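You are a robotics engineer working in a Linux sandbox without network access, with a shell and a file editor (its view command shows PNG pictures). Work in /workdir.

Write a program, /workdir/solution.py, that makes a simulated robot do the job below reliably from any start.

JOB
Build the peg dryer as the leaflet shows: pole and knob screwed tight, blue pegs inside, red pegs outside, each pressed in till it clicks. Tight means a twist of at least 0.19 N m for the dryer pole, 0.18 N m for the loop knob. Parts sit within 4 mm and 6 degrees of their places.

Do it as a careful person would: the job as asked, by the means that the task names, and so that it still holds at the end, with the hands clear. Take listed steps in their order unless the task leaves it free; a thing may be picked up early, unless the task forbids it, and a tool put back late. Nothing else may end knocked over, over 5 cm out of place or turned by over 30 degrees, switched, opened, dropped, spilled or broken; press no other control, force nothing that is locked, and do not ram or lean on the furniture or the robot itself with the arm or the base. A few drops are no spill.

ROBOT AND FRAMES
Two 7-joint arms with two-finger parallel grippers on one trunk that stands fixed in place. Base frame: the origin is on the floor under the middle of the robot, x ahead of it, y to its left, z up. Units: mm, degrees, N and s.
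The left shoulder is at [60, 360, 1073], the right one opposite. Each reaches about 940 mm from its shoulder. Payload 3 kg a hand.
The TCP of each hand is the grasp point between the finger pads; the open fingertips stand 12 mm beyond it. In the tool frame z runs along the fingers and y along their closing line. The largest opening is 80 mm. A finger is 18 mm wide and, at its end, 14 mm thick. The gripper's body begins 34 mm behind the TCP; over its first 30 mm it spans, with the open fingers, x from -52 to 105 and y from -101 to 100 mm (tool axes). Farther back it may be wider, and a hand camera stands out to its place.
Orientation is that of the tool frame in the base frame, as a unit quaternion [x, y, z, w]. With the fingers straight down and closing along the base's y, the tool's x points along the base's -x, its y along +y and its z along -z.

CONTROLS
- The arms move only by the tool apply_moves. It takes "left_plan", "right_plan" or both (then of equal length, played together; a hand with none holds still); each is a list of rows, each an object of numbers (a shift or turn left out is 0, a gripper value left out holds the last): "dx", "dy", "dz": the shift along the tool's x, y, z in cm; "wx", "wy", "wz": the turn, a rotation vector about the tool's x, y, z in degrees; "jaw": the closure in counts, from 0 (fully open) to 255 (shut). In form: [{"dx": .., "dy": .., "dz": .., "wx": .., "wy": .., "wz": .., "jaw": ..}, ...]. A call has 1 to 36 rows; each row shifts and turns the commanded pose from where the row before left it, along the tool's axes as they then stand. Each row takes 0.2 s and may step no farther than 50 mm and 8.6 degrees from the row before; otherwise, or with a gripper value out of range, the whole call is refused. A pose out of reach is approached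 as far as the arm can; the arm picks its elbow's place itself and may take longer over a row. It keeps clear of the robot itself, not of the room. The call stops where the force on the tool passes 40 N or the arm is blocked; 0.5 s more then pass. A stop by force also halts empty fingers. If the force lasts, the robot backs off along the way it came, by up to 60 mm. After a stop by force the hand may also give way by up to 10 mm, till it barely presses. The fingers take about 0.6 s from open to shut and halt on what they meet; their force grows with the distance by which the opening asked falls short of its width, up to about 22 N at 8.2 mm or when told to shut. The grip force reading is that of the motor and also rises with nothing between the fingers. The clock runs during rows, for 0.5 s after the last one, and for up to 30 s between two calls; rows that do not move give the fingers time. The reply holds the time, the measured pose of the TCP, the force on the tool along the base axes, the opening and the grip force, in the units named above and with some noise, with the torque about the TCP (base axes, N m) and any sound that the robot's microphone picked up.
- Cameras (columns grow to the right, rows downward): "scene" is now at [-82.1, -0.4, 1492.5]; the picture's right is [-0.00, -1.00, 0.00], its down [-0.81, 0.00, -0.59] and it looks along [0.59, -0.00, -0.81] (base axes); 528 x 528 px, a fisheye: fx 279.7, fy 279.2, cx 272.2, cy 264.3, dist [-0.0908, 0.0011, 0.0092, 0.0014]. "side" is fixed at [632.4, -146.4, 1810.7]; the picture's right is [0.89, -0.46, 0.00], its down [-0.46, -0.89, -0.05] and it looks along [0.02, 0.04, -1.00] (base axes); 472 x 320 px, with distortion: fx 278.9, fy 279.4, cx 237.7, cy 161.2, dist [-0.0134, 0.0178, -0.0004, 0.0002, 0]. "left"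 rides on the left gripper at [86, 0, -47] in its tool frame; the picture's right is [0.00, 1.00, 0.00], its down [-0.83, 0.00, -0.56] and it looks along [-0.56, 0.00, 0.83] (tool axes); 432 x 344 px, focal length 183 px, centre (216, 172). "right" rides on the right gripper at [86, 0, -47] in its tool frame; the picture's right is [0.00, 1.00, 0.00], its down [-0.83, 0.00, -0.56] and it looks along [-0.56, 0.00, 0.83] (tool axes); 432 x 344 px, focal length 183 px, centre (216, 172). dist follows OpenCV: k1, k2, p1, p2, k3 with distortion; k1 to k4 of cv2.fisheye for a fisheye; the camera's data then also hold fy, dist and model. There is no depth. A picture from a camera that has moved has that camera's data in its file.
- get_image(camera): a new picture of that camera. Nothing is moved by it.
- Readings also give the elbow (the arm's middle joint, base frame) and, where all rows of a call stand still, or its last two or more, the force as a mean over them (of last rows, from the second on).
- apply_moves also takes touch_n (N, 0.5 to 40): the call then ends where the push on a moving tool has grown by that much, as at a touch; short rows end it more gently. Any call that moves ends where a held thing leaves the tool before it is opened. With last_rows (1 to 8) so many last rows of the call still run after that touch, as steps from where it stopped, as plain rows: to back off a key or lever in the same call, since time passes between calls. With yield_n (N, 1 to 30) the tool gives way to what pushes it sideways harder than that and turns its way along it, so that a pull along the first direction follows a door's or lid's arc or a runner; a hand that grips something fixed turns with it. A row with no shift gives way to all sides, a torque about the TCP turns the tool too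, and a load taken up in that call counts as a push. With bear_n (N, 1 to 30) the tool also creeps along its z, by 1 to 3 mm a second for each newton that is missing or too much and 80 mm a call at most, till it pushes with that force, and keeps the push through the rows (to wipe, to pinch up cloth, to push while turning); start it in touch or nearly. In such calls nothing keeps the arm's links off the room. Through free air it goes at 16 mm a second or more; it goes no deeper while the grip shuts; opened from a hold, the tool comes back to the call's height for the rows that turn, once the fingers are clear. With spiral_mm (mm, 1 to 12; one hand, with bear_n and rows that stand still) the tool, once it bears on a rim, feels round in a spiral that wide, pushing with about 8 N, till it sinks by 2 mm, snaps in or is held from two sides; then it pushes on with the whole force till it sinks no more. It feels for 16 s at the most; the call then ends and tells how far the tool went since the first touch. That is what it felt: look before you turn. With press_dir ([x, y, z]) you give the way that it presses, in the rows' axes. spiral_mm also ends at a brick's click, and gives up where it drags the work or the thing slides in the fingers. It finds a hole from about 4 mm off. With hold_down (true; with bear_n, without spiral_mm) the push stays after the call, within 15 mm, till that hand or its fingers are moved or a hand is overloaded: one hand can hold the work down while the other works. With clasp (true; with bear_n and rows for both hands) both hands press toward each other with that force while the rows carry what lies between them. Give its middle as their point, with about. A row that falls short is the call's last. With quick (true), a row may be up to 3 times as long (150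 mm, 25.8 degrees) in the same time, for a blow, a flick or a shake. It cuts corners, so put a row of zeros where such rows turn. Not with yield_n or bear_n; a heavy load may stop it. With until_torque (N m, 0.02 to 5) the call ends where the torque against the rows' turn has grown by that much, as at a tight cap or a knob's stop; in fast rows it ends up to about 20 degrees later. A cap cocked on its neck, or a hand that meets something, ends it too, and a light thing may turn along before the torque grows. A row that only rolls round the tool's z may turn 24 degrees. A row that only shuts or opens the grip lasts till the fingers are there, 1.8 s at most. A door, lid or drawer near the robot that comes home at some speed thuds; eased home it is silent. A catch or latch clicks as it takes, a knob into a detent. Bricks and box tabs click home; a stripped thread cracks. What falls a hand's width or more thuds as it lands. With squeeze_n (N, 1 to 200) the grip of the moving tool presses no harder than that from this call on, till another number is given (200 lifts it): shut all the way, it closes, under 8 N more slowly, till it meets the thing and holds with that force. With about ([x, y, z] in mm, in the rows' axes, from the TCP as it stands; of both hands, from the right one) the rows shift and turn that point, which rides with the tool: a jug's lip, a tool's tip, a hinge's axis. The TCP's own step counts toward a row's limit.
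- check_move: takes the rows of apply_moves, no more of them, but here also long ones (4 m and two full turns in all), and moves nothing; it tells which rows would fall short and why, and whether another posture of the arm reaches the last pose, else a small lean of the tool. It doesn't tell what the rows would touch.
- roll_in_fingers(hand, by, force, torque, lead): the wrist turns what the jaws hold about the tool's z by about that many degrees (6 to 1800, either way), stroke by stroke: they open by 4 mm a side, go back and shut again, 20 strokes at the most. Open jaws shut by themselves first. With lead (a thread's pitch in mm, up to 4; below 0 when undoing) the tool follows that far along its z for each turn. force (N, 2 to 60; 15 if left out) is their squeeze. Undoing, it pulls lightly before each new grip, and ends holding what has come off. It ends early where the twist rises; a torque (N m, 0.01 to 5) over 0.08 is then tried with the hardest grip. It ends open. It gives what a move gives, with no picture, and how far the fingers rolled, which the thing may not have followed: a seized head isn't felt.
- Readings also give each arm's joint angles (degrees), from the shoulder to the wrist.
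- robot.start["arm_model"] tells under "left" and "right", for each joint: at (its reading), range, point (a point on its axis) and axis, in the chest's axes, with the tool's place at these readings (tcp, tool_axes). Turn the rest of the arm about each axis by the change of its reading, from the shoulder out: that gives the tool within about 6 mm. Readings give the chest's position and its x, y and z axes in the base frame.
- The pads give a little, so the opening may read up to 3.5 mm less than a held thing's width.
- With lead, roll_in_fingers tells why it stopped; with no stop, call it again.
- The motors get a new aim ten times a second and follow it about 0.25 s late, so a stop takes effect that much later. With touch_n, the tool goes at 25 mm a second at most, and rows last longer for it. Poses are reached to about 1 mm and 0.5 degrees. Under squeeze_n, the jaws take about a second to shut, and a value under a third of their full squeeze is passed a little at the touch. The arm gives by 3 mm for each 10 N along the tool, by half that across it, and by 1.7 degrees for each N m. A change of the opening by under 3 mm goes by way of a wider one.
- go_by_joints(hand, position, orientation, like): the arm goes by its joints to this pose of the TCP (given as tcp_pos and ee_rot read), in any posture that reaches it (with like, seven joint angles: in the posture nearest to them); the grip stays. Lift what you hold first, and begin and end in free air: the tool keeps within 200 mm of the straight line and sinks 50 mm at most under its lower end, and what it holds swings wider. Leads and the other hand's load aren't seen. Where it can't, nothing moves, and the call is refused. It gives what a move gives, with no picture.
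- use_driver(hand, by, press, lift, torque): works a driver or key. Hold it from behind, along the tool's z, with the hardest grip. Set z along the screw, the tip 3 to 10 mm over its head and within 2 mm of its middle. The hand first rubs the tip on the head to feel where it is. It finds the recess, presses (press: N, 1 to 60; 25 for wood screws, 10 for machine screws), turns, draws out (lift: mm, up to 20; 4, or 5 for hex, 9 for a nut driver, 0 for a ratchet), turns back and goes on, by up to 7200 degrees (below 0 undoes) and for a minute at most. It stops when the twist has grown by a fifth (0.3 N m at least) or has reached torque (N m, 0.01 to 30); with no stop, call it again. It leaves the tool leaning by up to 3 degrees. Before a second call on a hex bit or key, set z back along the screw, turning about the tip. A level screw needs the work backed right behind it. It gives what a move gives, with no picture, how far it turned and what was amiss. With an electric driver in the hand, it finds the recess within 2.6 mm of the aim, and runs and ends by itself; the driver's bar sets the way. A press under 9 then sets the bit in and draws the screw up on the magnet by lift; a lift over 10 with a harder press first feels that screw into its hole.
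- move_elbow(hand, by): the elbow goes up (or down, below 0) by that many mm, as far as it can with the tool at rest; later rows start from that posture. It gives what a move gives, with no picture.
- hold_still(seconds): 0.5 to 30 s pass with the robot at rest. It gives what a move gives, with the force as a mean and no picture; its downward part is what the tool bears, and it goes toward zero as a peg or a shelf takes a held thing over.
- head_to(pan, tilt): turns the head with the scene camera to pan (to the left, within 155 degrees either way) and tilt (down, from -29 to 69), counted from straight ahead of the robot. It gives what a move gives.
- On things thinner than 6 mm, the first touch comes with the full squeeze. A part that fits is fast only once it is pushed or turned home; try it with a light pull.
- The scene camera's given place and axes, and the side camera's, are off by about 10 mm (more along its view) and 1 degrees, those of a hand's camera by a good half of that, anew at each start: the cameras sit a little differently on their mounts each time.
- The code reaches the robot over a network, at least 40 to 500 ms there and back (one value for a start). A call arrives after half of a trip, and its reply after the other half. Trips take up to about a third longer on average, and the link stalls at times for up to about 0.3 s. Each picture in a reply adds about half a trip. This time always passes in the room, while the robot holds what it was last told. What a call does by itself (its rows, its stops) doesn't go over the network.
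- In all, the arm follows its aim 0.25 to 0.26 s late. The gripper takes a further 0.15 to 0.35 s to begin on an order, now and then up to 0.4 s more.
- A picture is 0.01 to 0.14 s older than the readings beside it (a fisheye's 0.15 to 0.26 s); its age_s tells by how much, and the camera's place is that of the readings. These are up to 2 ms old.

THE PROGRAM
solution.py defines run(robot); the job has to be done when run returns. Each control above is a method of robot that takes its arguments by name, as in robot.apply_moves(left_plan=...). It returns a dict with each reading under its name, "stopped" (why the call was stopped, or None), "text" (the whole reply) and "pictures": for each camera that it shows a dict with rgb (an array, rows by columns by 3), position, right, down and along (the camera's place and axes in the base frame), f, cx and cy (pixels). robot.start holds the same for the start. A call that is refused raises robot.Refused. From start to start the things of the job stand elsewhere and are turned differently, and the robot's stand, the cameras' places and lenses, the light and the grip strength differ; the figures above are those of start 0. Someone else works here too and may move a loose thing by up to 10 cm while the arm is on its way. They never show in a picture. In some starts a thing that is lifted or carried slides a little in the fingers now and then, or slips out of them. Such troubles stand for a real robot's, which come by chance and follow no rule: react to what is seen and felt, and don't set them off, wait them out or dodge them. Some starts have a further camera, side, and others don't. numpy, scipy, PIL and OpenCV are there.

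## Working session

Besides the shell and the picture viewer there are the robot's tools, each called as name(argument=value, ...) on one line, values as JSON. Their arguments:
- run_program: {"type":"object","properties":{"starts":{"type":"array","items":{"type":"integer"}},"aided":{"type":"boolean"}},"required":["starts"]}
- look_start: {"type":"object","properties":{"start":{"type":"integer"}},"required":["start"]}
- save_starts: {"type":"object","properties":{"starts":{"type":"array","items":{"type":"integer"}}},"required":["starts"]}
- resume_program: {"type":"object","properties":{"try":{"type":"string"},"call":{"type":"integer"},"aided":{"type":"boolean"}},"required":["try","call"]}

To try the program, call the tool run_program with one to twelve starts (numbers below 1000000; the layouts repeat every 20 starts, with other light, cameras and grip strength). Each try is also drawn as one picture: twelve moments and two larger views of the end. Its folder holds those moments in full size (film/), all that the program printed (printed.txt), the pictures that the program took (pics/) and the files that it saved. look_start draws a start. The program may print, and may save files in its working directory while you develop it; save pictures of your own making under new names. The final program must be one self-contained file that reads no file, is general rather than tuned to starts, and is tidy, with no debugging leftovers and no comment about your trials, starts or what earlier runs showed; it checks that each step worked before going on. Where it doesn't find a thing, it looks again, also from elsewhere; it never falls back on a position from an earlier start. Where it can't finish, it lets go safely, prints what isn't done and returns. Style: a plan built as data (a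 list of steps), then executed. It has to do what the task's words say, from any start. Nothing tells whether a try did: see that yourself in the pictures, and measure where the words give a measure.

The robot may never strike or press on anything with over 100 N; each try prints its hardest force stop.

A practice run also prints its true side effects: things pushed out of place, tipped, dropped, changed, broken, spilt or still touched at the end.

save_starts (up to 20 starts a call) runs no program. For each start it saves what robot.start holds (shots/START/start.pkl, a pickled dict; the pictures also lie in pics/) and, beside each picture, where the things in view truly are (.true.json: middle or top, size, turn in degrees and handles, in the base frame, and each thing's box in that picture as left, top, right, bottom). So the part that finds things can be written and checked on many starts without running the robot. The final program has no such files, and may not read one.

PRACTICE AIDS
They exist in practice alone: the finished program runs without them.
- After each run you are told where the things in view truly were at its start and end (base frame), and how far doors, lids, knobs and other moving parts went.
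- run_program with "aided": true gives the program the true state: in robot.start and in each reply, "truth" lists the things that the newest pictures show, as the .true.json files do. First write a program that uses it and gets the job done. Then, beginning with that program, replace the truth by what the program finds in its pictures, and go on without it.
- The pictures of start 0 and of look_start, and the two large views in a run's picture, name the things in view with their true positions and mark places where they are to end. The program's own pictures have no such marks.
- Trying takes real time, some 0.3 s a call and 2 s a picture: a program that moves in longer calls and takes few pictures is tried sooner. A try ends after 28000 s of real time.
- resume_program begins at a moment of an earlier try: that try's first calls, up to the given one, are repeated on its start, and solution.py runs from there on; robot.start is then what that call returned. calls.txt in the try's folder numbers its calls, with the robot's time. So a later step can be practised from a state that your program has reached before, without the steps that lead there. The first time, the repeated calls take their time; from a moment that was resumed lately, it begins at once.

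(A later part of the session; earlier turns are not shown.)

```bash
cd /workdir; cat src/d_parts.py
```

```text
# ----------------------------------------------------------------------------------------
# The parts: how they lie, how they are gripped and where they go

MOST_LEAN = 62

# By how much the fingers may be askew to a part that they will turn straight as they shut.
SKEWS = (0, -25, 25, -50, 50)

# How the fingers take a resting part: its width there, the point of the part over which they close, the height
# of their tips above the part's lowest point, the hand's yaws, skews and sideways lean, and what that grip costs.
Pinch = namedtuple("Pinch", "width point tips yaws skews roll cost", defaults=[(0,), (0,), 0, 0])

# A way in which a part rests on a level surface: how often it must be laid down anew before it can go to its
# seat, how it is turned, its pinches, the hand's pitch for taking it on, and the slants at which it may be let go.
Rest = namedtuple("Rest", "stage turned pinches onward slants", defaults=[(), 0, (0,)])

# How many there are, how high above the table they wait, the turn after which a grip repeats,
# how far the hand may lean at the seat, and the rests.
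Kind = namedtuple("Kind", "count stand period lean rests")

UPRIGHT, AXIS, BOTH_WAYS = np.eye(4), (0, 0, 0), (0, 180)
PEG_KIND = Kind(4, 8, 0, 32, [
    Rest(0, UPRIGHT, [Pinch(20, AXIS, 57.5)], slants=()),
    Rest(1, turn(y=85.1), [Pinch(20, (0, 0, 62), 1.5, BOTH_WAYS), Pinch(12.5, (0, 0, 33), 1.5, BOTH_WAYS, SKEWS, cost=30),
                           Pinch(66, (0, 0, 33), 1, (90, 270), cost=60)], -45),
    Rest(2, turn(y=180), [Pinch(12, AXIS, 42)], -45, ())])
KINDS = {
    "foot": Kind(1, 0, 0, 32, [Rest(0, UPRIGHT, [Pinch(28, AXIS, 15.5)])]),
    "dish": Kind(1, 0, 0, 32, [Rest(0, UPRIGHT, [Pinch(3.5, (0, 68.2, 0), 4.5, BOTH_WAYS)])]),
    "pole": Kind(1, 8, 0, 12, [Rest(0, UPRIGHT, [Pinch(12, AXIS, 157)]),
                               Rest(1, turn(y=89.1), [Pinch(12, (0, 0, 166), 2, BOTH_WAYS, SKEWS),
                                                      *[Pinch(22, (0, 0, z), 4, BOTH_WAYS, SKEWS, cost=40) for z in (35, 85)]], -45)]),
    "hub": Kind(1, 0, 90, 32, [Rest(0, UPRIGHT, [Pinch(56, AXIS, 14.5)], slants=(0, 15, 30)),
                               Rest(1, turn(y=90), [Pinch(56, (0, 0, 16), 24, BOTH_WAYS), Pinch(22, (0, 0, 11), 36, (90, 270), SKEWS, cost=40)], -45)]),
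    "arm": Kind(4, 3, 360, 12, [
        Rest(0, UPRIGHT, [Pinch(22, (18, 0, 0), 20), Pinch(22, (18, 0, 0), 20, (180,), cost=25),
                          *[Pinch(24.5, (50, 0, 0), 15, BOTH_WAYS, roll=roll, cost=40) for roll in (-16, 16)],
                          *[Pinch(22, (x, 0, 0), 20, BOTH_WAYS, SKEWS, cost=60) for x in (18, 78)]], slants=()),
        Rest(0, turn(y=8.7)),
        Rest(1, turn(y=90), [Pinch(22, (22, 0, 30), 79, (180, 0))], 45),
        *[Rest(2, turn(x=side), [Pinch(12, (x, 0, 23), 2, (180, 0), SKEWS) for x in (25, 78)], -45) for side in (-90, 90)],
        Rest(2, turn(x=180), [Pinch(22, (x, 0, 23), 1.5, (180, 0), SKEWS) for x in (25, 78)], -45)]),
    "disc": Kind(1, 0, 0, 32, [Rest(0, UPRIGHT, [Pinch(54, AXIS, 1.5)])]),
    "knob": Kind(1, 0, 0, 12, [Rest(0, UPRIGHT, [Pinch(30, AXIS, 3)], slants=(0, 15, 30)),
                               Rest(1, turn(y=90), [Pinch(30, (0, 0, 12), 3, BOTH_WAYS, SKEWS[:3]), Pinch(43, (0, 0, 21.5), 6, (90, 270), cost=60)], -45),
                               *[Rest(1, turn(y=90) @ turn(z=angle), slants=()) for angle in (45, 90, 135)]]),
    "blue peg": PEG_KIND,
    "red peg": PEG_KIND,
}

# A way to take a part: what it costs, the tool's pose in the part's frame once the fingers are shut and before,
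# and how far apart they are then and before.
Grasp = namedtuple("Grasp", "cost pose approach width opening")


def opening_for(width):
    return min(80, width + (16 if width > 5 else 22))


def grounded(kind, turned):
    """The pose of a part that is turned that way and lies on the plane z = 0, over the origin."""
    points = moved(turned, SHAPES[kind].points)
    middle = (points.min(0) + points.max(0)) / 2
    return shift(-middle[0], -middle[1], 0 if np.allclose(turned, UPRIGHT) else -points[:, 2].min()) @ turned


@functools.lru_cache(None)
def rest_grasps(kind, index, onward):
    """The grasps for one of a kind's rests in which the hand keeps clear of the part; with onward, just the usual one."""
    rest, found = KINDS[kind].rests[index], []
    part = Body(kind, grounded(kind, rest.turned))
    choices = [(pinch, *choice) for pinch in rest.pinches
               for choice in itertools.product(pinch.yaws, pinch.skews, steps(60 * (not pinch.roll), 15))]
    for pinch, yaw, skew, pitch in [(*choices[0][:3], rest.onward)] if onward else choices:
        x, y, _ = place_of(part.pose @ shift(*pinch.point))
        height = pinch.tips + 12 * np.cos(np.radians(pitch)) + 9 * abs(np.sin(np.radians(pitch)))
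        tool, approach = (shift(x, y, height) @ turn(x=pinch.roll) @ down(yaw + angle, pitch) for angle in (0, skew))
        opening = opening_for((pinch.width + 24 * abs(np.sin(np.radians(skew)))) / np.cos(np.radians(skew)))
        if part.clearance([palm_at(tool), palm_at(approach), fingers_at(approach, max(pinch.width + 6, opening - 10))]) > 1:
            awkward = abs(pitch - rest.onward) * (0.8 if pitch >= rest.onward else 1.2) + 2 * abs(skew)
            found.append(Grasp(pinch.cost + awkward, inv(part.pose) @ tool, inv(part.pose) @ approach, pinch.width, opening))
    return found


def rest_of(part):
    """Which of its kind's rests the part is nearest to, and the turns about its own axis that match it with that rest."""
    kind, up = KINDS[part.kind], part.pose[2, :3]
    level = turn(z=np.degrees(np.arctan2(up[1], up[0]))) if kind.period == 0 and tilt_of(part.pose) > 1 else UPRIGHT
    matches = [(angle_between(up, (level @ spin)[:3, :3] @ rest.turned[2, :3]), index, level @ spin)
               for index, rest in enumerate(kind.rests) if rest.pinches for spin in spins(kind.period)]
    least, best, _ = min(matches, key=lambda match: match[0])
    return best, [spin for angle, index, spin in matches if index == best and angle < least + 1]


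def grasps(part, onward=False):
    index, turns = rest_of(part)
    return [grasp._replace(pose=spin @ grasp.pose, approach=spin @ grasp.approach)
            for spin in turns for grasp in rest_grasps(part.kind, index, onward)]


def attitudes(kind, hold, stage):
    """How a part that is held so can be laid down in a rest of that stage: the slant, and the part's pose over
    the origin when it is let go and when it has settled."""
    found = []
    for rest in KINDS[kind].rests:
        turned = min((rest.turned @ spin for spin in spins(KINDS[kind].period)), key=lambda pose: lean_of(pose @ inv(hold)))
        for slant in rest.slants if rest.stage == stage else ():
            tool = min((turned @ inv(hold) @ turn(y=angle) for angle in (-slant, slant)), key=lean_of)
            if lean_of(tool) < MOST_LEAN:
                found.append((slant, grounded(kind, tool @ hold), grounded(kind, turned)))
    return found


# A part's place on the dryer: the part it goes on, the pose of the opening in that part's frame, how far the new
# part's origin ends below that opening, how far above its end it begins to go in, how far above its end it may
# come to rest, and the pitch of its thread.
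Seat = namedtuple("Seat", "name kind onto mouth depth entry play pitch", defaults=[0])

ARMS = {"arm 1": 0, "arm 2": 180, "arm 3": 90, "arm 4": 270}
SEATS = {seat.name: seat for seat in [
    Seat("foot", "foot", None, None, 0, 0, 3),
    Seat("dish", "dish", "foot", shift(z=14), 0, 22, 3),
    Seat("pole", "pole", "foot", shift(z=22), 0, 14, 9, pitch=1.5),
    Seat("hub", "hub", "pole", shift(z=182), 42, 57, 3),
    *[Seat(name, "arm", "hub", turn(z=angle) @ shift(18, 0, 22), 17, 17, 4) for name, angle in ARMS.items()],
    Seat("disc", "disc", "pole", shift(z=182), 8, 23, 2.5),
    Seat("knob", "knob", "pole", shift(z=183), 0, 14, 10, pitch=1.25),
    *[Seat("%s on %s" % (kind, name), kind, name, shift(along, 0, 29), 54, 54, 5)
      for kind, along in (("blue peg", 55), ("red peg", 101)) for name in ARMS],
]}
```

```bash
cd /workdir; cat src/e_bench.py
```

```text
# ----------------------------------------------------------------------------------------
# What is on the table

TABLE_HEIGHT = 750
RACK_HEIGHT = 62
WORK_SPOT = np.array([660, -30])

# Wide views, in sets, for the left hand and mirrored for the right: x, y, height above the table, yaw.
OVERVIEWS = [[(540, 170, 280, 0), (540, 340, 280, 0)], [(620, 90, 260, 25), (620, 400, 260, -25)],
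             [(600, -20, 290, 0), (680, 250, 280, 0)]]

# Views of one point: the wrist's turn, the hand's pitch, the camera's distance and its shift sideways.
FOR_THE_CAMERA = [(-125, 0, 160, 0), (-45, 25, 180, 50), (-45, -22, 180, -50), (40, 15, 150, 0), (40, 0, 230, 70),
                  (130, 0, 160, 0)]
ALL_ROUND = [(-90, 0, 190, 0), (0, 10, 190, 0), (100, 0, 190, 0)]
CLOSE_UP = [(-110, 0, 160, 0), (-45, 5, 160, 0), (20, 15, 160, 0), (100, 0, 160, 0)]


def viewpoint(target, yaw, pitch, distance):
    """The tool pose from which the camera looks straight at the target."""
    return shift(*target) @ down(yaw, pitch) @ shift(*-place_of(CAMERA @ shift(z=distance)))


class Bench:
    """The hands, what is known of the table, and the looking that keeps it up to date.  hand is the one at work
    and user the one that the step is meant for.  The parts are loose, in a hand or built; fast names those that
    are screwed tight or have clicked.  Homes are the places where the parts were laid out, and fixtures the
    holders there."""

    def __init__(self, robot):
        self.hands = {side: Hand(robot, side) for side in ("left", "right")}
        self.hand = self.user = None
        self.table, self.tables, self.spot = TABLE_HEIGHT, {}, WORK_SPOT
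        self.loose, self.fixtures, self.homes, self.built, self.fast = [], [], [], {}, set()

    @property
    def bodies(self):
        return self.loose + self.fixtures + list(self.built.values())

    def both_hands(self):
        return sorted(self.hands.values(), key=lambda hand: hand is not self.user)

    def missing(self, kind):
        return KINDS[kind].count - sum(body.kind == kind for body in self.bodies)

    def vacant_homes(self, kind, without=None):
        return [home for home in self.homes if KINDS[home.kind] is KINDS[kind] and all(
            part is without or norm(part.middle - home.middle) > 20 for part in self.loose)]

    def seat_pose(self, seat):
        """Where the part is to end, upright.  The hub is turned so that the arms will suit the right hand."""
        if not seat.onto:
            return shift(*self.spot, self.table)
        mouth = self.built[seat.onto].pose @ seat.mouth
        yaw = self.hands["right"].bearing(place_of(mouth)) - 56 if seat.kind == "hub" else yaw_of(mouth)
        return shift(*place_of(mouth)) @ turn(z=yaw) @ shift(z=-seat.depth)

    # Getting about

    def clutter(self, hand=None, without=None):
        table = min(self.table, without.points[:, 2].min()) if without else self.table
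        return Clutter(hand or self.hand, [body for body in self.bodies if body is not without], table)

    def travel(self, goal, width=None):
        hand = self.hand
        hand.raise_elbow()
        route = Route(self.clutter(), goal, max(hand.width, width or 0))
        for finder, margin, pace in ((route.plain, 15, 30 if hand.load else 45), (route.plain, 6, 20), (route.winding, 7, 12)):
            way = finder(margin)
            if way:
                hand.path().to(*way, pace=pace, width=width).rest(2).run()
                return
        raise Trouble("there is no clear way")

    def parking(self, hand):
        return shift(470, 400 * hand.sign, self.table + 300) @ down(0)

    def clear_the_view(self):
        for hand in self.hands.values():
            goal = self.parking(hand)
            hand.path().up(max(0, goal[2, 3] - hand.aim[2, 3]), 40).to(goal, width=80).run()

    def park(self):
        self.travel(self.parking(self.hand))

    def take_over(self, hand):
        """Parks the other hand.  Each arm has its own idea of the table's height."""
        if self.hand is not hand:
            if self.hand:
                self.park()
            self.hand = hand
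            self.raise_table(self.tables.get(hand.side, self.table) - self.table, self.bodies + self.homes)

    def raise_table(self, rise, bodies):
        self.table += rise
        for body in bodies:
            body.pose = shift(z=rise) @ body.pose

    def photograph(self, stations):
        """Pictures from the stations.  Each is a list of poses, of which the first free one is taken, if any."""
        hand, clutter, views = self.hand, self.clutter(), []
        for poses in stations:
            for pose in poses:
                if hand.slack(pose) > 3 and clutter.gap(pose, 80) > 20:
                    self.travel(pose, None if hand.load else 80)
                    views.append(hand.look())
                    break
        return views

    def look_round(self, target, stations):
        hand = self.hand
        return self.photograph(
            [[viewpoint(target, hand.bearing(target) - hand.sign * (45 + twist), pitch, distance + more) @ shift(y=aside)
              for more in range(0, 160, 30)] for twist, pitch, distance, aside in stations])

    def outlooks(self):
        """Yields one set of pictures of the table after another, each from other places."""
        sign = self.hand.sign
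        for stations in OVERVIEWS:
            yield self.photograph([[shift(x, y * sign, self.table + height + more) @ down(yaw * sign, 8) for more in (0, 50)]
                                   for x, y, height, yaw in stations])
            if stations is OVERVIEWS[0] and "foot" in self.built:
                yield self.look_round(self.built["foot"].middle, ALL_ROUND)

    # Finding the parts

    def spots(self, level, near=None, reach=150):
        spots = [np.array([x, y, level]) for x in range(540, 961, TILE) for y in range(-600, 601, TILE)]
        return [spot for spot in spots if norm((spot - self.hand.shoulder)[:2]) < 900
                and (near is None or norm((spot - near)[:2]) < reach)]

    def find(self, views, kind):
        """Adds the parts of a kind that wait upright in their holders or on the table to the known ones."""
        rests, others = [(grounded(kind, UPRIGHT), min(SHAPES[kind].period, 180))], self.bodies
        if "peg" in kind:
            others.append(Body("rack", shift(750, 0, self.table), Shape([box(500, 1300, (0, RACK_HEIGHT))])))
        for score, body in search(views, kind, rests, self.spots(self.table + KINDS[kind].stand), others):
            if self.missing(kind) and score > 0.6 and not overlaps(body, self.loose):
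                if kind == "arm":
                    self.tell_ends(views, body)
                self.loose.append(body)

    def tell_ends(self, views, arm):
        """An arm's outline is nearly the same either way round; its holes tell which way it lies."""
        rivals = [arm.copy(), arm.copy(about(shift(*arm.middle), turn(z=180)) @ arm.pose)]
        rows = grid(steps(3, 1), steps(3, 1), wz=steps(2, 1))
        scores = [sum(Freedom([rival.copy()], shift(*arm.middle), [10] * 6).scan([view], self.bodies, rows, 1, False)
                      for view in views) for rival in rivals]
        arm.pose = rivals[int(np.argmax(scores))].pose

    def survey(self, kinds, marks):
        """Finds this hand's parts, then adjusts its camera on them, looking mainly at the marks."""
        self.loose = [part for part in self.loose if part.kind not in kinds]
        for views in self.outlooks():
            for kind in filter(self.missing, kinds):
                self.find(views, kind)
            if not any(map(self.missing, kinds)):
                break
        parts = [part for part in self.loose if part.kind in kinds]
        if sum(map(self.missing, kinds)) > 2 or all(map(self.missing, marks)):
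            raise Trouble("too few of the parts are to be seen")
        self.place_fixtures()
        target = np.mean([part.middle + [0, 0, part.shape.height / 2] for part in parts if part.kind in marks], 0)
        rise = fit_mount(views + self.look_round(target, FOR_THE_CAMERA), parts, self.bodies)
        self.raise_table(rise, [body for body in self.bodies if body not in parts])
        self.tables[self.hand.side] = self.table
        self.place_fixtures()

    def place_fixtures(self):
        """The pegs wait in a rack, the arms on two rails and the pole on a stand."""
        self.homes, self.fixtures = [part.copy() for part in self.loose], []
        heads, arms, poles = ([part for part in self.loose if word in part.kind] for word in ("peg", "arm", "pole"))
        if heads:
            centre, (length, width), yaw = cv2.minAreaRect(np.float32([part.middle[:2] for part in heads]))
            rack = Shape([box(length + 44, width + 44, (0, RACK_HEIGHT))])
            self.fixtures.append(Body("rack", shift(*centre, self.table) @ turn(z=yaw), rack))
        if arms:
            frame = shift(*place_of(arms[0].pose)[:2], self.table) @ turn(z=yaw_of(arms[0].pose))
            across = moved(inv(frame), np.array([arm.middle for arm in arms]))[:, 1]
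            rails = Shape([Block((x - 5, x + 5), (across.min() - 27, across.max() + 27), (0, 19.5)) for x in (20, 85)])
            self.fixtures.append(Body("rails", frame, rails))
        for pole in poles:
            stand = Shape([box(44, 44, (0, 7.5)), Rod(5, (8, 24))])
            self.fixtures.append(Body("stand", shift(*pole.middle[:2], self.table), stand))

    def guesses(self, views, kind, near=None, reach=75):
        """Where the pictures may show a stray part, lying in any way on the table or on top of something,
        or back in a home or a seat.  Returns scores and bodies, best first."""
        others, period = self.bodies, SHAPES[kind].period
        rests = [(grounded(kind, rest.turned), period if tilt_of(rest.turned) % 180 < 1 else 360) for rest in KINDS[kind].rests]
        spots = self.spots(self.table, near, reach)
        ledges = [body.points for body in others if body.kind in ("rack", "rails", "foot", "hub", "arm")]
        tops = [{round(np.median(points[points[:, 2] > points[:, 2].mean(), 2]) - self.table, -1) for points in ledges
                 if norm((points - spot)[:, :2], axis=1).min() < 45} for spot in spots]
        spots += [spot + [0, 0, top] for spot, levels in zip(spots, tops) for top in levels]
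        found = search(views, kind, rests, spots, others)
        seats = [seat for seat in SEATS.values() if seat.kind == kind and seat.onto in self.built and seat.name not in self.built]
        for pose in [home.pose for home in self.vacant_homes(kind)] + [self.seat_pose(seat) for seat in seats]:
            body = Body(kind, pose)
            showing, share = best_views(views, body, others)
            if share > 0.2 and (near is None or norm(body.middle - near) < reach):
                rows = grid(steps(3, 1.5), steps(3, 1.5), np.arange(0, 13, 1.5), wz=steps(90 * (90 <= period <= 180), 10))
                found.append((Freedom([body], pose, [20, 20, 20, 1, 1, 200]).scan(showing, others, rows, 1.5), body))
        return sorted(found, key=lambda item: -item[0])

    def identify(self, views, kind, near):
        """Measures a stray part in close pictures, and adds it to the known ones if they bear it out."""
        others, results = self.bodies, [(0.55, None)]
        for _, guess in self.guesses(views, kind, near)[:8]:
            for level in (True, False):
                quality, body = polish(views, guess, others, level)
                if all(norm(body.middle - other.middle) > 12 for other in others if other.kind == kind):
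                    results.append((quality + 0.04 * level, body))
        body = max(results, key=lambda result: result[0])[1]
        if body:
            self.loose.append(body)

    def inspect(self, kind, point):
        views = self.look_round(point, CLOSE_UP)
        if views:
            self.identify(views, kind, point)

    def take_stock(self, kind):
        """Looks for the parts of a kind that are unaccounted for, if need be with the other hand too."""
        for hand in self.both_hands():
            self.take_over(hand)
            for views in self.outlooks():
                tried = []
                for score, guess in self.guesses(views, kind) if views else ():
                    if score > 0.45 and len(tried) < 3 and all(norm(guess.middle - point) > 45 for point in tried):
                        tried.append(guess.middle)
                        self.inspect(kind, guess.middle)
                        if not self.missing(kind):
                            return

    def locate(self, part, view, reach):
        """Measures a loose part anew and returns how far it is from where it was thought to be."""
        others, home, results = self.bodies, part.pose, []
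        turning = part.shape.period > 0 or tilt_of(home) > 10
        for span, bonus in ((0, 0.05), (reach, 0)):
            part.pose = home
            freedom = Freedom([part], shift(*part.middle), [5, 5, 0.2, 0, 0, 5 * turning])
            freedom.scan([view], others, grid(steps(span, 1.5), steps(span, 1.5), wz=steps(span * turning, 1.5)), 1.5)
            support = fit([view], [part], [freedom], others)[part]
            score = freedom.scan([view], others, grid(), 1.5)
            results.append((support + score + bonus, part.pose))
        quality, part.pose = max(results, key=lambda result: result[0])
        if quality < 1:
            self.loose.remove(part)
            raise Trouble("the %s is no longer where it was" % part.kind)
        return norm(place_of(part.pose) - place_of(home))

    # Watching the dryer and the part in the fingers

    def track_dryer(self, views, rise=0.05):
        """Measures all that is built so far.  Hub and arms have play until the knob is tight."""
        built, others = self.built, self.bodies
        everything = list(built.values())
        base = built.get("dish", built["foot"])
        whole = Freedom(everything, built["foot"].pose, [1.5, 1.5, rise, 0, 0, 0])
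        showing, share = best_views(views, base, others)
        if share > 0.15 and whole.scan(showing, others, grid(steps(9, 1.5), steps(9, 1.5)), 1.5, judges=[base]) < 0.35:
            self.refind_dryer(views, base)
        freedoms, give = [whole], 0.15 if "knob" in self.fast else 1
        freedoms += [Freedom([b], b.pose, [0.5, 0.5, 0.2, 0, 0, 0]) for b in everything if b.kind in ("foot", "dish")]
        if "hub" in built:
            cross = Freedom([b for b in everything if b.kind not in ("foot", "dish", "pole")], shift(*built["hub"].middle),
                            [0.3, 0.3, 0.1, 2 * give, 2 * give, 6])
            cross.scan(views, others, grid(wz=steps(45, 0.75)), 1.5, judges=[b for b in everything if b.kind in ("hub", "arm")])
            freedoms.append(cross)
        for name, body in built.items():
            if body.kind == "arm":
                pegs = [built[seat.name] for seat in SEATS.values() if seat.onto == name and seat.name in built]
                arm = Freedom([body] + pegs, body.pose @ shift(z=17), [0.3, 0.3, 0.2, 1.5 * give, 3 * give, 1.5])
                arm.scan(views, others, grid(wy=steps(8 * give, 1), wz=steps(3, 1)), 1, False, [body])
                freedoms.append(arm)
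            elif body.kind == "disc":
                freedoms.append(Freedom([body], body.pose, [0.3, 0.3, 0.5, 0.5, 0.5, 0]))
        fit(views, [b for b in everything if b.kind != "knob" and "peg" not in b.kind], freedoms, others)
        self.table += whole.used[2]

    def refind_dryer(self, views, base):
        found = search(views, base.kind, [(UPRIGHT, 0)], self.spots(base.pose[2, 3], base.middle), self.loose + self.fixtures)
        if not found or found[0][0] < 0.4:
            raise Trouble("the dryer is not to be seen")
        self.shift_dryer(found[0][1].middle - base.middle)
        raise Trouble("the dryer has moved")

    def on_foot(self, body):
        return "foot" in self.built and norm((body.middle - self.built["foot"].middle)[:2]) < 70

    def shift_dryer(self, way):
        for body in [*filter(self.on_foot, self.loose), *self.built.values()]:
            body.pose = shift(*way[:2]) @ body.pose

    def study(self):
        """Measures the dryer from several sides, with the hand that is to work on it."""
        top = max(body.points[:, 2].max() for body in self.built.values())
        views = self.look_round([*self.built["foot"].middle[:2], max(top - 50, self.table + 20)], ALL_ROUND)
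        if not views:
            raise Trouble("the dryer can't be looked at")
        for _ in range(2):
            self.track_dryer(views, rise=1 if len(views) > 1 else 0.05)

    def height_in(self, seat, views):
        """How far above its seat the pictures show a built part; infinite if they don't show it."""
        part = self.built[seat.name]
        others = [other for other in self.bodies if other is not part]
        trial = part.copy(shift(z=self.seat_pose(seat)[2, 3] - part.pose[2, 3]) @ part.pose)
        freedom = Freedom([trial], trial.pose, [1, 1, 5, 1, 1, 100])
        rows = grid(z=np.arange(-2, 14, 0.5), wz=steps(90 * (seat.kind == "knob"), 10))
        score = freedom.scan(best_views(views, trial, others)[0], others, rows, 0.8, False)
        part.pose = part.pose @ turn(z=freedom.used[5])
        return freedom.used[2] if score > 0.45 else np.inf

    def check_load(self, view):
        """Measures the part in the fingers, which may have slid since it was gripped.  Returns whether it shows well."""
        hand, part, others, results = self.hand, view.load, self.bodies, []
        if not hand.holds(hand.grasp.width):
            if hand.width < 1.5:
                hand.load = None
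                raise Trouble("the %s is no longer in the fingers" % part.kind)
            return False
        slides = grid(x=steps(10, 1), z=steps(12, 1), wy=steps(15, 1.5))
        for slid, spread, rows in ((False, [0.4, 0.3, 0.4, 0.5, 0.7, 0.5], grid()), (True, [1.5, 0.4, 4, 1, 4, 1], slides)):
            part.pose = view.tool @ hand.gripped
            freedom = Freedom([part], view.tool, spread)
            freedom.scan([view], others, rows, 0.8, False)
            support = fit([view], [part], [freedom], others)[part]
            score = freedom.scan([view], others, grid(), 0.8, False)
            results.append((support + score - 0.1 * slid, support, slid, inv(view.tool) @ part.pose))
        _, support, slid, hold = max(results, key=lambda result: result[0])
        if support > 0.35:
            hand.hold, hand.gripped = hold, hold if slid else hand.gripped
        part.pose = view.tool @ hand.hold
        return support > 0.35
```

```bash
cd /workdir; sed -n 1,270p src/f_job.py
```

```text
# ----------------------------------------------------------------------------------------
# The job

STANDOFF = 60
HOVER = 25
STROKE = 285

# The torques at which three strokes in turn have to end for a part to count as tight, in N m.
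TORQUES = (0.28, 0.25, 0.25)

# Sideways tries, along and across the camera's direction, where a part catches on the way in.
NUDGES = [(0, 0), (0.9, 0), (-0.9, 0), (0, 0.8), (0, -0.8), (1.8, 0), (-1.8, 0), (1, 1.2), (-1, -1.2), (1, -1.2), (-1, 1.2),
          (2.7, 0), (-2.7, 0), (0, 1.8), (0, -1.8)]

# Where a held part may be let go: what that costs, the part's pose, entry and play as for a seat, how far the
# hand may lean there, and, if it is not a seat, the pose in which the part then settles.
Place = namedtuple("Place", "cost pose entry play lean settled", defaults=[None])

# A grip on the dryer's axis: the TCP's height on the part, the width there, the hand's lean and the turn to be made.
Grip = namedtuple("Grip", "height width lean sweep", defaults=[0, 0])
HANDLES = {"knob": Grip(18, 30), "pole": Grip(197, 7.4), "foot": Grip(36, 9.6)}


class Job(Bench):

    # Choosing grasps and places

    def room_for_foot(self, spots):
        """How near the foot's middle would be to other things at each of the spots.  What lies on the foot goes along."""
        things = [body for body in self.loose + self.fixtures if body.kind != "foot" and not self.on_foot(body)]
        points = np.vstack([body.points[:, :2] for body in things])
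        return np.array([norm(points - spot, axis=1).min() for spot in spots])

    def choose_spot(self):
        """A free place for the foot where both arms reach all round the dryer."""
        spots = WORK_SPOT + grid(np.arange(0, 60, 5), steps(80, 5))[:, :2]
        self.spot = spots[np.argmin(norm(spots - WORK_SPOT, axis=1) + 10 * np.maximum(0, 96 - self.room_for_foot(spots)))]

    def spot_away_from(self, part):
        """A place for the dryer, far from the part, to which a hand can carry it in a straight line."""
        start = self.built["foot"].middle[:2]
        spots = [spot for spot in WORK_SPOT + grid(np.arange(0, 160, 20), steps(180, 20))[:, :2]
                 if min(norm(spot - hand.shoulder[:2]) for hand in self.hands.values()) < 770]
        needed = np.minimum(86, self.room_for_foot([start]) + np.arange(10) - 1)
        return max((spot for spot in [start] + spots if all(self.room_for_foot(np.linspace(start, spot, 10)) > needed)),
                   key=lambda spot: min(280, norm(spot - part.middle[:2])) - norm(spot - start) / 4, default=start)

    def seat_places(self, seat, hand, hold):
        """The turns that the part may have in its seat.  A screw should leave the wrist room for its first turn."""
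        kind, pose = KINDS[seat.kind], self.seat_pose(seat)
        poses = [pose @ spin for spin in spins(kind.period)]
        return [Place((WRIST_TURN - hand.twist(pose @ inv(hold))) / 5 if seat.pitch else 0, pose, seat.entry, seat.play, kind.lean)
                for pose in poses]

    def free_spots(self, part):
        """Roomy spots for either hand, with their costs: where the parts were laid out, or beside the board there."""
        corners = np.array([home.middle[:2] for home in self.homes])
        (near, right), (far, left) = corners.min(0), corners.max(0)
        spots = grid(np.arange(near + 10, far, 35), [*np.arange(right, left + 25, 35), right - 135, left + 135], [self.table])[:, :3]
        points = np.vstack([body.points[::3, :2] for body in self.bodies if body is not part])
        rooms = np.array([min(norm(points - spot, axis=1).min(), norm(spot - self.spot) - 110) for spot in spots[:, :2]])
        costs = 1 + np.maximum(0, 70 - rooms) / 2 + 1000 * (rooms < 25)
        found = []
        for hand in self.hands.values():
            reach = np.abs(norm(spots[:, :2] - hand.shoulder[:2], axis=1) - 640) / 8
            found += sorted(zip(costs + reach, spots), key=lambda option: option[0])[:10]
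        return found

    def clutters_at_home(self, without=None):
        """The clutter for each hand as it will be with the dryer on its spot."""
        way = shift(*(self.spot - self.built["foot"].middle[:2])) if self.astray() else np.eye(4)
        bodies = [body for body in self.loose + self.fixtures if body is not without]
        bodies += [body.copy(way @ body.pose) for body in self.built.values()]
        return [Clutter(hand, bodies, self.table) for hand in self.hands.values()]

    def resting_places(self, part, hold, stage, spots):
        """Where the part may be laid down in a rest of that stage, or without a stage, just as it is held.
        It is brought to 10 mm above these, since the fingers may reach lower than it does."""
        kind, places = KINDS[part.kind], []
        if stage == 0 and part.kind != "pole" and kind.stand:
            entry = RACK_HEIGHT - kind.stand - 10 if "peg" in part.kind else 10
            places = [Place(0, shift(z=10) @ home.pose @ spin, entry, 15, MOST_LEAN, home.pose)
                      for home in self.vacant_homes(part.kind, part) for spin in spins(kind.period)]
        as_held = grounded(part.kind, down(0) @ hold)
        for slant, released, settled in [(0, as_held, as_held)] if stage is None else attitudes(part.kind, hold, stage):
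            for cost, spot in spots:
                frames = [shift(*spot) @ spin for spin in spins(30)]
                places += [Place(cost + slant, shift(z=10) @ at @ released, 5, 25, MOST_LEAN, at @ settled) for at in frames]
        return places

    def taking(self, clutter, part, grasp):
        tool = part.pose @ grasp.approach
        cost = clutter.cost([tool @ shift(z=-back) for back in (0, STANDOFF / 2, STANDOFF)], grasp.opening)
        if cost < np.inf and not np.allclose(grasp.pose, grasp.approach):
            return cost if part.copy(shift(z=3) @ tool @ inv(grasp.pose)).clearance(clutter.bodies) > 0 else np.inf
        return cost

    def best_place(self, clutter, part, grasp, places, yaw, onward=None, margin=1.5):
        """The cost of the best of the places for a part held in that grasp, and that place.
        With onward, a clutter for each hand, one of them must be able to take the part up again from there."""
        def extra(place):
            tool = place.pose @ grasp.pose
            laid = place.settled is not None and part.copy(place.settled)
            if laid and place.cost and laid.clearance(clutter.bodies) < 8:
                return np.inf
            tools = [tool, shift(z=place.entry + HOVER) @ tool, tool @ shift(z=-STANDOFF)]
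            cost = clutter.cost(tools, opening_for(grasp.width), margin)
            if onward and cost < np.inf:
                options = [(30 * (other.hand is not self.user), (other, laid, again)) for other in onward for again in grasps(laid, True)]
                cost += cheapest(options, lambda option: self.taking(*option), 10)[0]
            return cost

        options = [(place.cost + abs(clutter.hand.yaw(place.pose @ grasp.pose) - yaw) / 25, place)
                   for place in places if lean_of(place.pose @ grasp.pose) < place.lean]
        return cheapest(options, extra, 20 if onward else 0)

    def best_grasp(self, hand, part, places, onward=None):
        """The best grasp with which that hand can take the part to one of the places, which depend on the hold."""
        clutter = self.clutter(hand, part)

        def extra(grasp):
            cost, yaw = self.taking(clutter, part, grasp), hand.yaw(part.pose @ grasp.approach)
            return cost if cost == np.inf else cost + self.best_place(clutter, part, grasp, places(inv(grasp.pose)), yaw, onward)[0]

        options = [(grasp.cost + abs(hand.yaw(part.pose @ grasp.approach) - hand.yaw(hand.aim)) / 25, grasp) for grasp in grasps(part)]
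        return cheapest(options, extra, 40 if onward else 0)[1]

    def plan(self, parts, seat):
        """A hand, a part and a grasp that take the part to the seat, or else to where it lies better; or None."""
        for hand, part in itertools.product(self.both_hands(), parts):
            grasp = self.best_grasp(hand, part, lambda hold: self.seat_places(seat, hand, hold))
            if grasp:
                return hand, part, grasp
        for part in parts:
            spots, onward = self.free_spots(part), self.clutters_at_home(part)
            for stage, hand in itertools.product(range(KINDS[part.kind].rests[rest_of(part)[0]].stage + 1), self.both_hands()):
                grasp = self.best_grasp(hand, part, lambda hold: self.resting_places(part, hold, stage, spots), onward)
                if grasp:
                    return hand, part, grasp
        return None

    def place_for_load(self, places, onward=None):
        hand = self.hand
        held = hand.grasp._replace(pose=inv(hand.hold))
        return self.best_place(self.clutter(), hand.load, held, places, hand.yaw(hand.aim), onward, -1.5)[1]

    # Handling the parts

    def reach_in(self, goal, what):
        """Moves the open fingers round a part, feeling for anything in the way."""
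        hand = self.hand
        if hand.path().to(goal @ shift(z=-5), pace=5).to(goal, pace=2.5).rest(1).run(touch_n=5):
            if norm(place_of(hand.pose) - place_of(goal)) > 4:
                raise Trouble("the fingers met something on the way to the " + what)
            hand.path().back(1, 1).rest(1).run()

    def lift_for(self, part):
        """How far the part must rise to be free of its holder or seat."""
        others = [body for body in self.bodies if body is not part]
        return next((rise for rise in range(10, 91, 10) if part.copy(shift(z=rise) @ part.pose).clearance(others, 8) > 6), 10)

    def pick(self, part, grasp):
        hand = self.hand
        for reach in (15, 6):
            self.travel(part.pose @ grasp.approach @ shift(z=-STANDOFF), grasp.opening)
            if self.locate(part, hand.look(), reach) < 3:
                break
        self.reach_in(part.pose @ grasp.approach, part.kind)
        self.locate(part, hand.look(), 6)
        off = inv(hand.pose) @ part.pose @ grasp.approach
        if norm(place_of(off)[:2]) > 2.5:
            hand.path().to(hand.aim @ shift(*place_of(off)[:2]), pace=3).rest(1).run(touch_n=5)
            off = inv(hand.pose) @ part.pose @ grasp.approach
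        start, lift = hand.aim, self.lift_for(part)
        self.loose.remove(part)
        hand.load, hand.grasp = part, grasp
        hand.hold = hand.gripped = shift(off[0, 3], 0, off[2, 3]) @ turn(y=rotvec(off)[1]) @ inv(grasp.pose)
        hand.path().jaw(0).up(6, 3).up(lift - 6, 12).run()
        if not hand.holds(grasp.width):
            hand.load = None
            hand.path().to(start, pace=5).run(touch_n=4)
            raise Trouble("the fingers missed the %s" % part.kind)

    def let_go(self, width):
        self.hand.load = None
        self.hand.path().jaw(opening_for(width)).back(STANDOFF, 15).rest(2).run()

    def lower(self, place):
        """Lowers the held part into the place by touch, trying a little aside where it catches."""
        hand, height = self.hand, place.entry + 2
        tool = place.pose @ inv(hand.hold)
        ahead = turn(z=hand.yaw(tool))[:3, :2]
        for nudge in NUDGES:
            goal = shift(*(ahead @ nudge)) @ tool
            path = hand.path().to(shift(z=height + 2) @ goal, pace=5).rest(1)
            if not path.to(shift(z=-18) @ goal, pace=3).run(touch_n=5):
                raise Trouble("the %s met nothing at its place" % hand.load.kind)
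            height = hand.pose[2, 3] - tool[2, 3]
            if height < place.play:
                return
            if height > place.entry + 8:
                break
        raise Trouble("the %s does not go into its place" % hand.load.kind)

    def set_down(self):
        """Lays the held part down where it can best be taken up again."""
        hand, part = self.hand, self.hand.load
        spots, onward = self.free_spots(part), self.clutters_at_home()
        for stage, again in [(0, onward), (1, onward), (2, onward), (0, None), (None, None)]:
            place = self.place_for_load(self.resting_places(part, hand.hold, stage, spots), again)
            if place:
                break
        else:
            raise Trouble("there is no place to lay the %s down" % part.kind)
        self.travel(shift(z=place.entry + HOVER) @ place.pose @ inv(hand.hold))
        self.check_load(hand.look())
        self.lower(place)
        self.let_go(hand.grasp.width)
        self.inspect(part.kind, part.copy(place.settled).middle)

    def sits_in(self, part, seat):
        """Whether a loose part has already got into the seat; a peg may still stand proud."""
        off = inv(self.seat_pose(seat)) @ part.pose
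        return (norm(off[:2, 3]) < 4 and -4 < off[2, 3] < seat.play + 13 * ("peg" in seat.kind) and tilt_of(off) < 10
                and (seat.kind != "arm" or abs(yaw_of(off)) < 10))

    def fetch(self, seat):
        """Gets a part into the fingers of a hand, held so that it can go into the seat.  One that lies badly is first
        laid down better, and the dryer is carried aside if it is in the way.
        Returns False if a part turns out to be in the seat already."""
        for _ in range(8):
            if self.hand.load:
                if self.place_for_load(self.seat_places(seat, self.hand, self.hand.hold)):
                    return True
                self.set_down()
                self.centre_dryer()
            if self.missing(seat.kind):
                self.take_stock(seat.kind)
            if not seat.onto:
                self.choose_spot()
            parts = sorted((part for part in self.loose if part.kind == seat.kind),
                           key=lambda part: norm(place_of(part.pose) - place_of(self.seat_pose(seat))))
            if parts and self.sits_in(parts[0], seat):
                self.loose.remove(parts[0])
                self.built[seat.name] = parts[0]
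                return False
            plan = self.plan(parts, seat)
            if plan:
                self.take_over(plan[0])
                self.pick(plan[1], plan[2])
            elif parts and self.built and not self.astray():
                self.carry_dryer(self.spot_away_from(parts[0]))
            else:
                raise Trouble("no %s is to be seen where it can be gripped" % seat.kind)
        raise Trouble("the %s can't be gripped so that it goes in" % seat.kind)

    def bring(self, seat):
        """Carries the held part to just above its seat, looking at both.  Returns the place to lower it into."""
        hand = self.hand
        for looks in range(5):
            place = self.place_for_load(self.seat_places(seat, hand, hand.hold))
            if not place:
                raise Trouble("there is no way to bring the %s to its place" % seat.name)
            above = shift(z=seat.entry + HOVER) @ place.pose @ inv(hand.hold)
            off = inv(hand.aim) @ above
            if looks and norm(place_of(off)) < 3 and norm(rotvec(off)) < 3:
                return place
            self.travel(above)
            view = hand.look()
            if not self.check_load(view):
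```

```bash
cd /workdir; sed -n 271,520p src/f_job.py
```

```text
                raise Trouble("the %s is not properly in the fingers" % seat.kind)
            if seat.onto:
                self.track_dryer([view])
        raise Trouble("the %s does not keep still" % seat.kind)

    def click(self, name):
        for force in (12, 14):
            if not self.hand.heard_click():
                self.hand.path().up(-9, 1).run(touch_n=force)
        if self.hand.heard_click():
            self.fast.add(name)

    def press_home(self, seat):
        """Presses on the head of a peg that has not been heard to click."""
        hand, peg = self.hand, self.built[seat.name]
        clutter, head = self.clutter(without=peg), self.seat_pose(seat) @ shift(z=peg.shape.height + 12)
        options = [(pitch + abs(hand.twist(head @ spin @ down(0))) / 25, head @ spin @ down(0, pitch))
                   for spin in spins(0) for pitch in (0, 15)]
        tool = cheapest(options, lambda tool: clutter.cost([tool, shift(z=40) @ tool], 0))[1]
        if tool is None:
            raise Trouble("there is no way to press on the " + seat.name)
        self.travel(shift(z=40) @ tool, 0)
        hand.path().to(shift(z=-4) @ tool, pace=3).run(touch_n=4)
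        self.click(seat.name)
        peg.pose = self.seat_pose(seat)
        hand.path().up(STANDOFF, 15).jaw(40).run()

    def start_thread(self, seat):
        """Gives the held part a first turn about its own axis, and tries with a light pull whether it holds."""
        hand = self.hand
        hand.path().swing(hand.load.middle, min(265, hand.twist(hand.aim) + 145), 7.5, seat.pitch).run()
        rest = hand.aim
        if not hand.path().up(5, 0.8).run(touch_n=3):
            raise Trouble("the thread of the %s did not take" % seat.name)
        hand.path().to(rest, pace=2).run()

    def check_seated(self, seat, play):
        """Looks whether the part sits as deep as it should, and if it doesn't seem so, again from all sides.
        A part that does not is counted as astray."""
        for stations in (None, ALL_ROUND):
            views = self.look_round(self.built[seat.name].middle, stations) if stations else [self.hand.look()]
            if views:
                self.track_dryer(views)
                if seat.name in self.fast or self.height_in(seat, views) < play:
                    return
        del self.built[seat.name]
        raise Trouble("the %s does not sit in its place" % seat.name)

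    def install(self, name):
        seat = SEATS[name]
        if name not in self.built and self.fetch(seat):
            hand, part = self.hand, self.hand.load
            self.lower(self.bring(seat))
            if "peg" in seat.kind:
                self.click(name)
            if seat.pitch:
                self.start_thread(seat)
            pose = self.seat_pose(seat)
            part.pose = pose @ shift(z=max(0, part.pose[2, 3] - pose[2, 3]) if seat.pitch else 0)
            self.built[name] = part
            self.let_go(hand.grasp.width)
        if "peg" in seat.kind and name not in self.fast:
            self.press_home(seat)
        self.check_seated(seat, seat.play + 2 if seat.pitch else 3)

    # Turning the screwed parts

    def axis(self, name):
        return shift(*self.built.get("pole", self.built["foot"]).middle[:2], self.built[name].pose[2, 3])

    def close_in(self, name, grip):
        """Brings the open fingers round the dryer's axis, placed so that the hand can make the grip's turn.
        Returns the tool's pose relative to the part's axis."""
        hand, clutter, axis = self.hand, self.clutter(), self.axis(name)

        def extra(tool):
            turned = [axis @ turn(z=-angle) @ tool for angle in np.linspace(0, grip.sweep, grip.sweep // 15 + 1)]
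            if any(abs(hand.twist(a) - hand.twist(b)) > 90 for a, b in zip(turned, turned[1:])):
                return np.inf
            return clutter.cost(turned + [turned[end] @ shift(z=-STANDOFF) for end in (0, -1)], opening_for(grip.width), 0)

        tools = [spin @ shift(z=grip.height) @ down(0, grip.lean) for spin in spins(5)]
        tool = cheapest([(abs(hand.twist(axis @ tool) + 60 * hand.sign - grip.sweep / 2) / 20, tool) for tool in tools], extra)[1]
        if tool is None:
            raise Trouble("there is no way to get a grip on the " + name)
        self.travel(axis @ tool @ shift(z=-STANDOFF), opening_for(grip.width))
        self.track_dryer([hand.look()])
        self.reach_in(self.axis(name) @ tool, name)
        return tool

    def clasp(self, name, grip, tool, press):
        """Centres the open fingers on the part, shuts them and presses down by that many mm."""
        hand = self.hand
        self.track_dryer([hand.look()])
        hand.path().to(self.axis(name) @ tool, pace=3).jaw(0).up(-press, 1).run()
        if not hand.holds(grip.width):
            raise Trouble("the fingers missed the " + name)

    def screw_down(self, name, grip):
        """Turns a part whose thread has taken, stroke by stroke, until it resists."""
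        hand, seat, part = self.hand, SEATS[name], self.built[name]
        tool, feed = self.close_in(name, grip), seat.pitch * STROKE / 360
        for _ in range(int(seat.play / feed) + 2):
            self.clasp(name, grip, tool, 0.5)
            resists = hand.path().roll(STROKE, seat.pitch).run(until_torque=0.08)
            height = part.pose[2, 3] - self.seat_pose(seat)[2, 3]
            part.pose = shift(z=-min(feed, height)) @ part.pose
            if resists and height < 2 + feed:
                break
            turned = hand.twist(self.axis(name) @ tool) - hand.twist(hand.aim)
            hand.path().jaw(opening_for(grip.width)).roll(-turned).to(self.axis(name) @ tool).run()
        self.let_go(grip.width)
        part.pose = self.seat_pose(seat)
        views = [hand.look()]
        self.track_dryer(views)
        height = self.height_in(seat, views)
        if 3.5 < height < np.inf:
            part.pose = shift(z=height) @ part.pose
            raise Trouble("the %s still stands proud" % name)

    def tighten(self, name, grip):
        """Turns a part slowly until the torque has ended three strokes, each with a new grip."""
        hand, tool, stops = self.hand, self.close_in(name, grip), 0
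        for _ in range(14):
            self.clasp(name, grip, tool, 1.5)
            axis, yaw = place_of(self.axis(name)), hand.yaw(hand.aim)
            stops += hand.path().swing(axis, grip.sweep, 2.5).run(until_torque=TORQUES[stops])
            if stops == len(TORQUES):
                self.fast.add(name)
                return self.let_go(grip.width)
            hand.path().jaw(opening_for(grip.width)).swing(axis, hand.yaw(hand.aim) - yaw, 7).up(1.5, 2).run()
        raise Trouble("the %s does not get tight" % name)

    # After a trouble

    def back_off(self):
        """Up and away from whatever the hand was at.  A part that does not come along is left where it is."""
        hand = self.hand
        if hand.load:
            start = hand.aim
            if hand.slack(shift(z=20) @ start) < 0 or not hand.path().up(self.lift_for(hand.load), 3).run(touch_n=14):
                return
            hand.load = None
            hand.path().to(start, pace=2).run()
        path = hand.path().jaw(min(80, hand.width + 14))
        path.back(40 if hand.slack(hand.aim @ shift(z=-40)) > 0 else 0, 5).run(touch_n=8)

    def carry_dryer(self, spot):
        """Carries what is built to the spot, just clear of the table, with the hand that reaches best."""
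        foot = self.built["foot"]
        ends = np.array([spot, foot.middle[:2]])
        self.take_over(min(self.hands.values(), key=lambda hand: norm(ends - hand.shoulder[:2], axis=1).max()))
        self.study()
        hand, name = self.hand, next(name for name in HANDLES if name in self.built)
        self.clasp(name, HANDLES[name], self.close_in(name, HANDLES[name]), 0)
        start, way = place_of(hand.pose), spot - foot.middle[:2]
        hand.path().up(9, 2).rest(2).run()
        hand.path().to(shift(*way) @ hand.aim, pace=5).run(touch_n=6)
        hand.path().up(-12, 1.5).run(touch_n=8)
        self.shift_dryer(place_of(hand.pose) - start)
        self.let_go(HANDLES[name].width)
        self.study()

    def astray(self):
        return "foot" in self.built and norm(self.built["foot"].middle[:2] - self.spot) > 25

    def centre_dryer(self):
        if self.astray():
            if self.room_for_foot([self.spot])[0] < 79:
                self.choose_spot()
            self.carry_dryer(self.spot)

    def recover(self, afresh):
        """Gets ready to try a step again.  With afresh, a held part is laid down, to be gripped anew."""
        self.back_off()
        if self.hand.load and (afresh or self.astray() or self.hand is not self.user):
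            self.set_down()
        self.take_over(self.user)
        if self.built:
            self.study()

    def empty_hand(self):
        if self.hand.load:
            self.set_down()


# ----------------------------------------------------------------------------------------
# The plan

Step = namedtuple("Step", "title hand action details", defaults=[{}])
PLAN = [
    Step("move the hands aside", "left", Job.clear_the_view),
    Step("find the parts on the left", "left", Job.survey,
         dict(kinds=("hub", "disc", "arm", "knob"), marks=("hub", "disc"))),
    Step("find the parts on the right", "right", Job.survey,
         dict(kinds=("foot", "dish", "blue peg", "red peg", "pole"), marks=("blue peg", "red peg"))),
    Step("stand the foot within reach", "right", Job.install, dict(name="foot")),
    Step("lay the dish on the foot", "right", Job.install, dict(name="dish")),
    Step("start the pole on its thread", "right", Job.install, dict(name="pole")),
    Step("screw the pole down", "right", Job.screw_down, dict(name="pole", grip=Grip(170, 12, 0, STROKE))),
    Step("tighten the pole", "right", Job.tighten, dict(name="pole", grip=Grip(138, 36, 60, 45))),
    Step("measure the pole", "left", Job.study),
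    Step("put the hub on", "left", Job.install, dict(name="hub")),
    *[Step("put %s in" % name, "left", Job.install, dict(name=name)) for name in ARMS],
    Step("lay the disc on", "left", Job.install, dict(name="disc")),
    Step("start the knob on its thread", "left", Job.install, dict(name="knob")),
    Step("screw the knob down", "left", Job.screw_down, dict(name="knob", grip=Grip(17, 30, 0, STROKE))),
    Step("tighten the knob", "left", Job.tighten, dict(name="knob", grip=Grip(16, 30, 0, 85))),
    Step("measure the arms", "right", Job.study),
    *[Step("press in the " + name, "right", Job.install, dict(name=name)) for name in SEATS if "peg" in name],
    Step("take the hands away", "right", Job.park),
]
ATTEMPTS = 8


def attempt(job, robot, step):
    """Does a step, trying again after a trouble.  Returns whether it got done."""
    job.user = job.hands[step.hand]
    for count in range(ATTEMPTS):
        try:
            if count:
                job.recover(afresh=count % 2 == 0)
            job.centre_dryer()
            job.take_over(job.user)
            step.action(job, **step.details)
            return True
        except (Trouble, robot.Refused) as trouble:
            print("%s: %s" % (step.title, trouble))
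    return False


def run(robot):
    job = Job(robot)
    for index, step in enumerate(PLAN):
        if not attempt(job, robot, step):
            for action in (job.back_off, job.empty_hand, job.park):
                with contextlib.suppress(Trouble, robot.Refused):
                    action()
            print("Not done:", "; ".join(left.title for left in PLAN[index:]))
            return
        print("done:", step.title)
```

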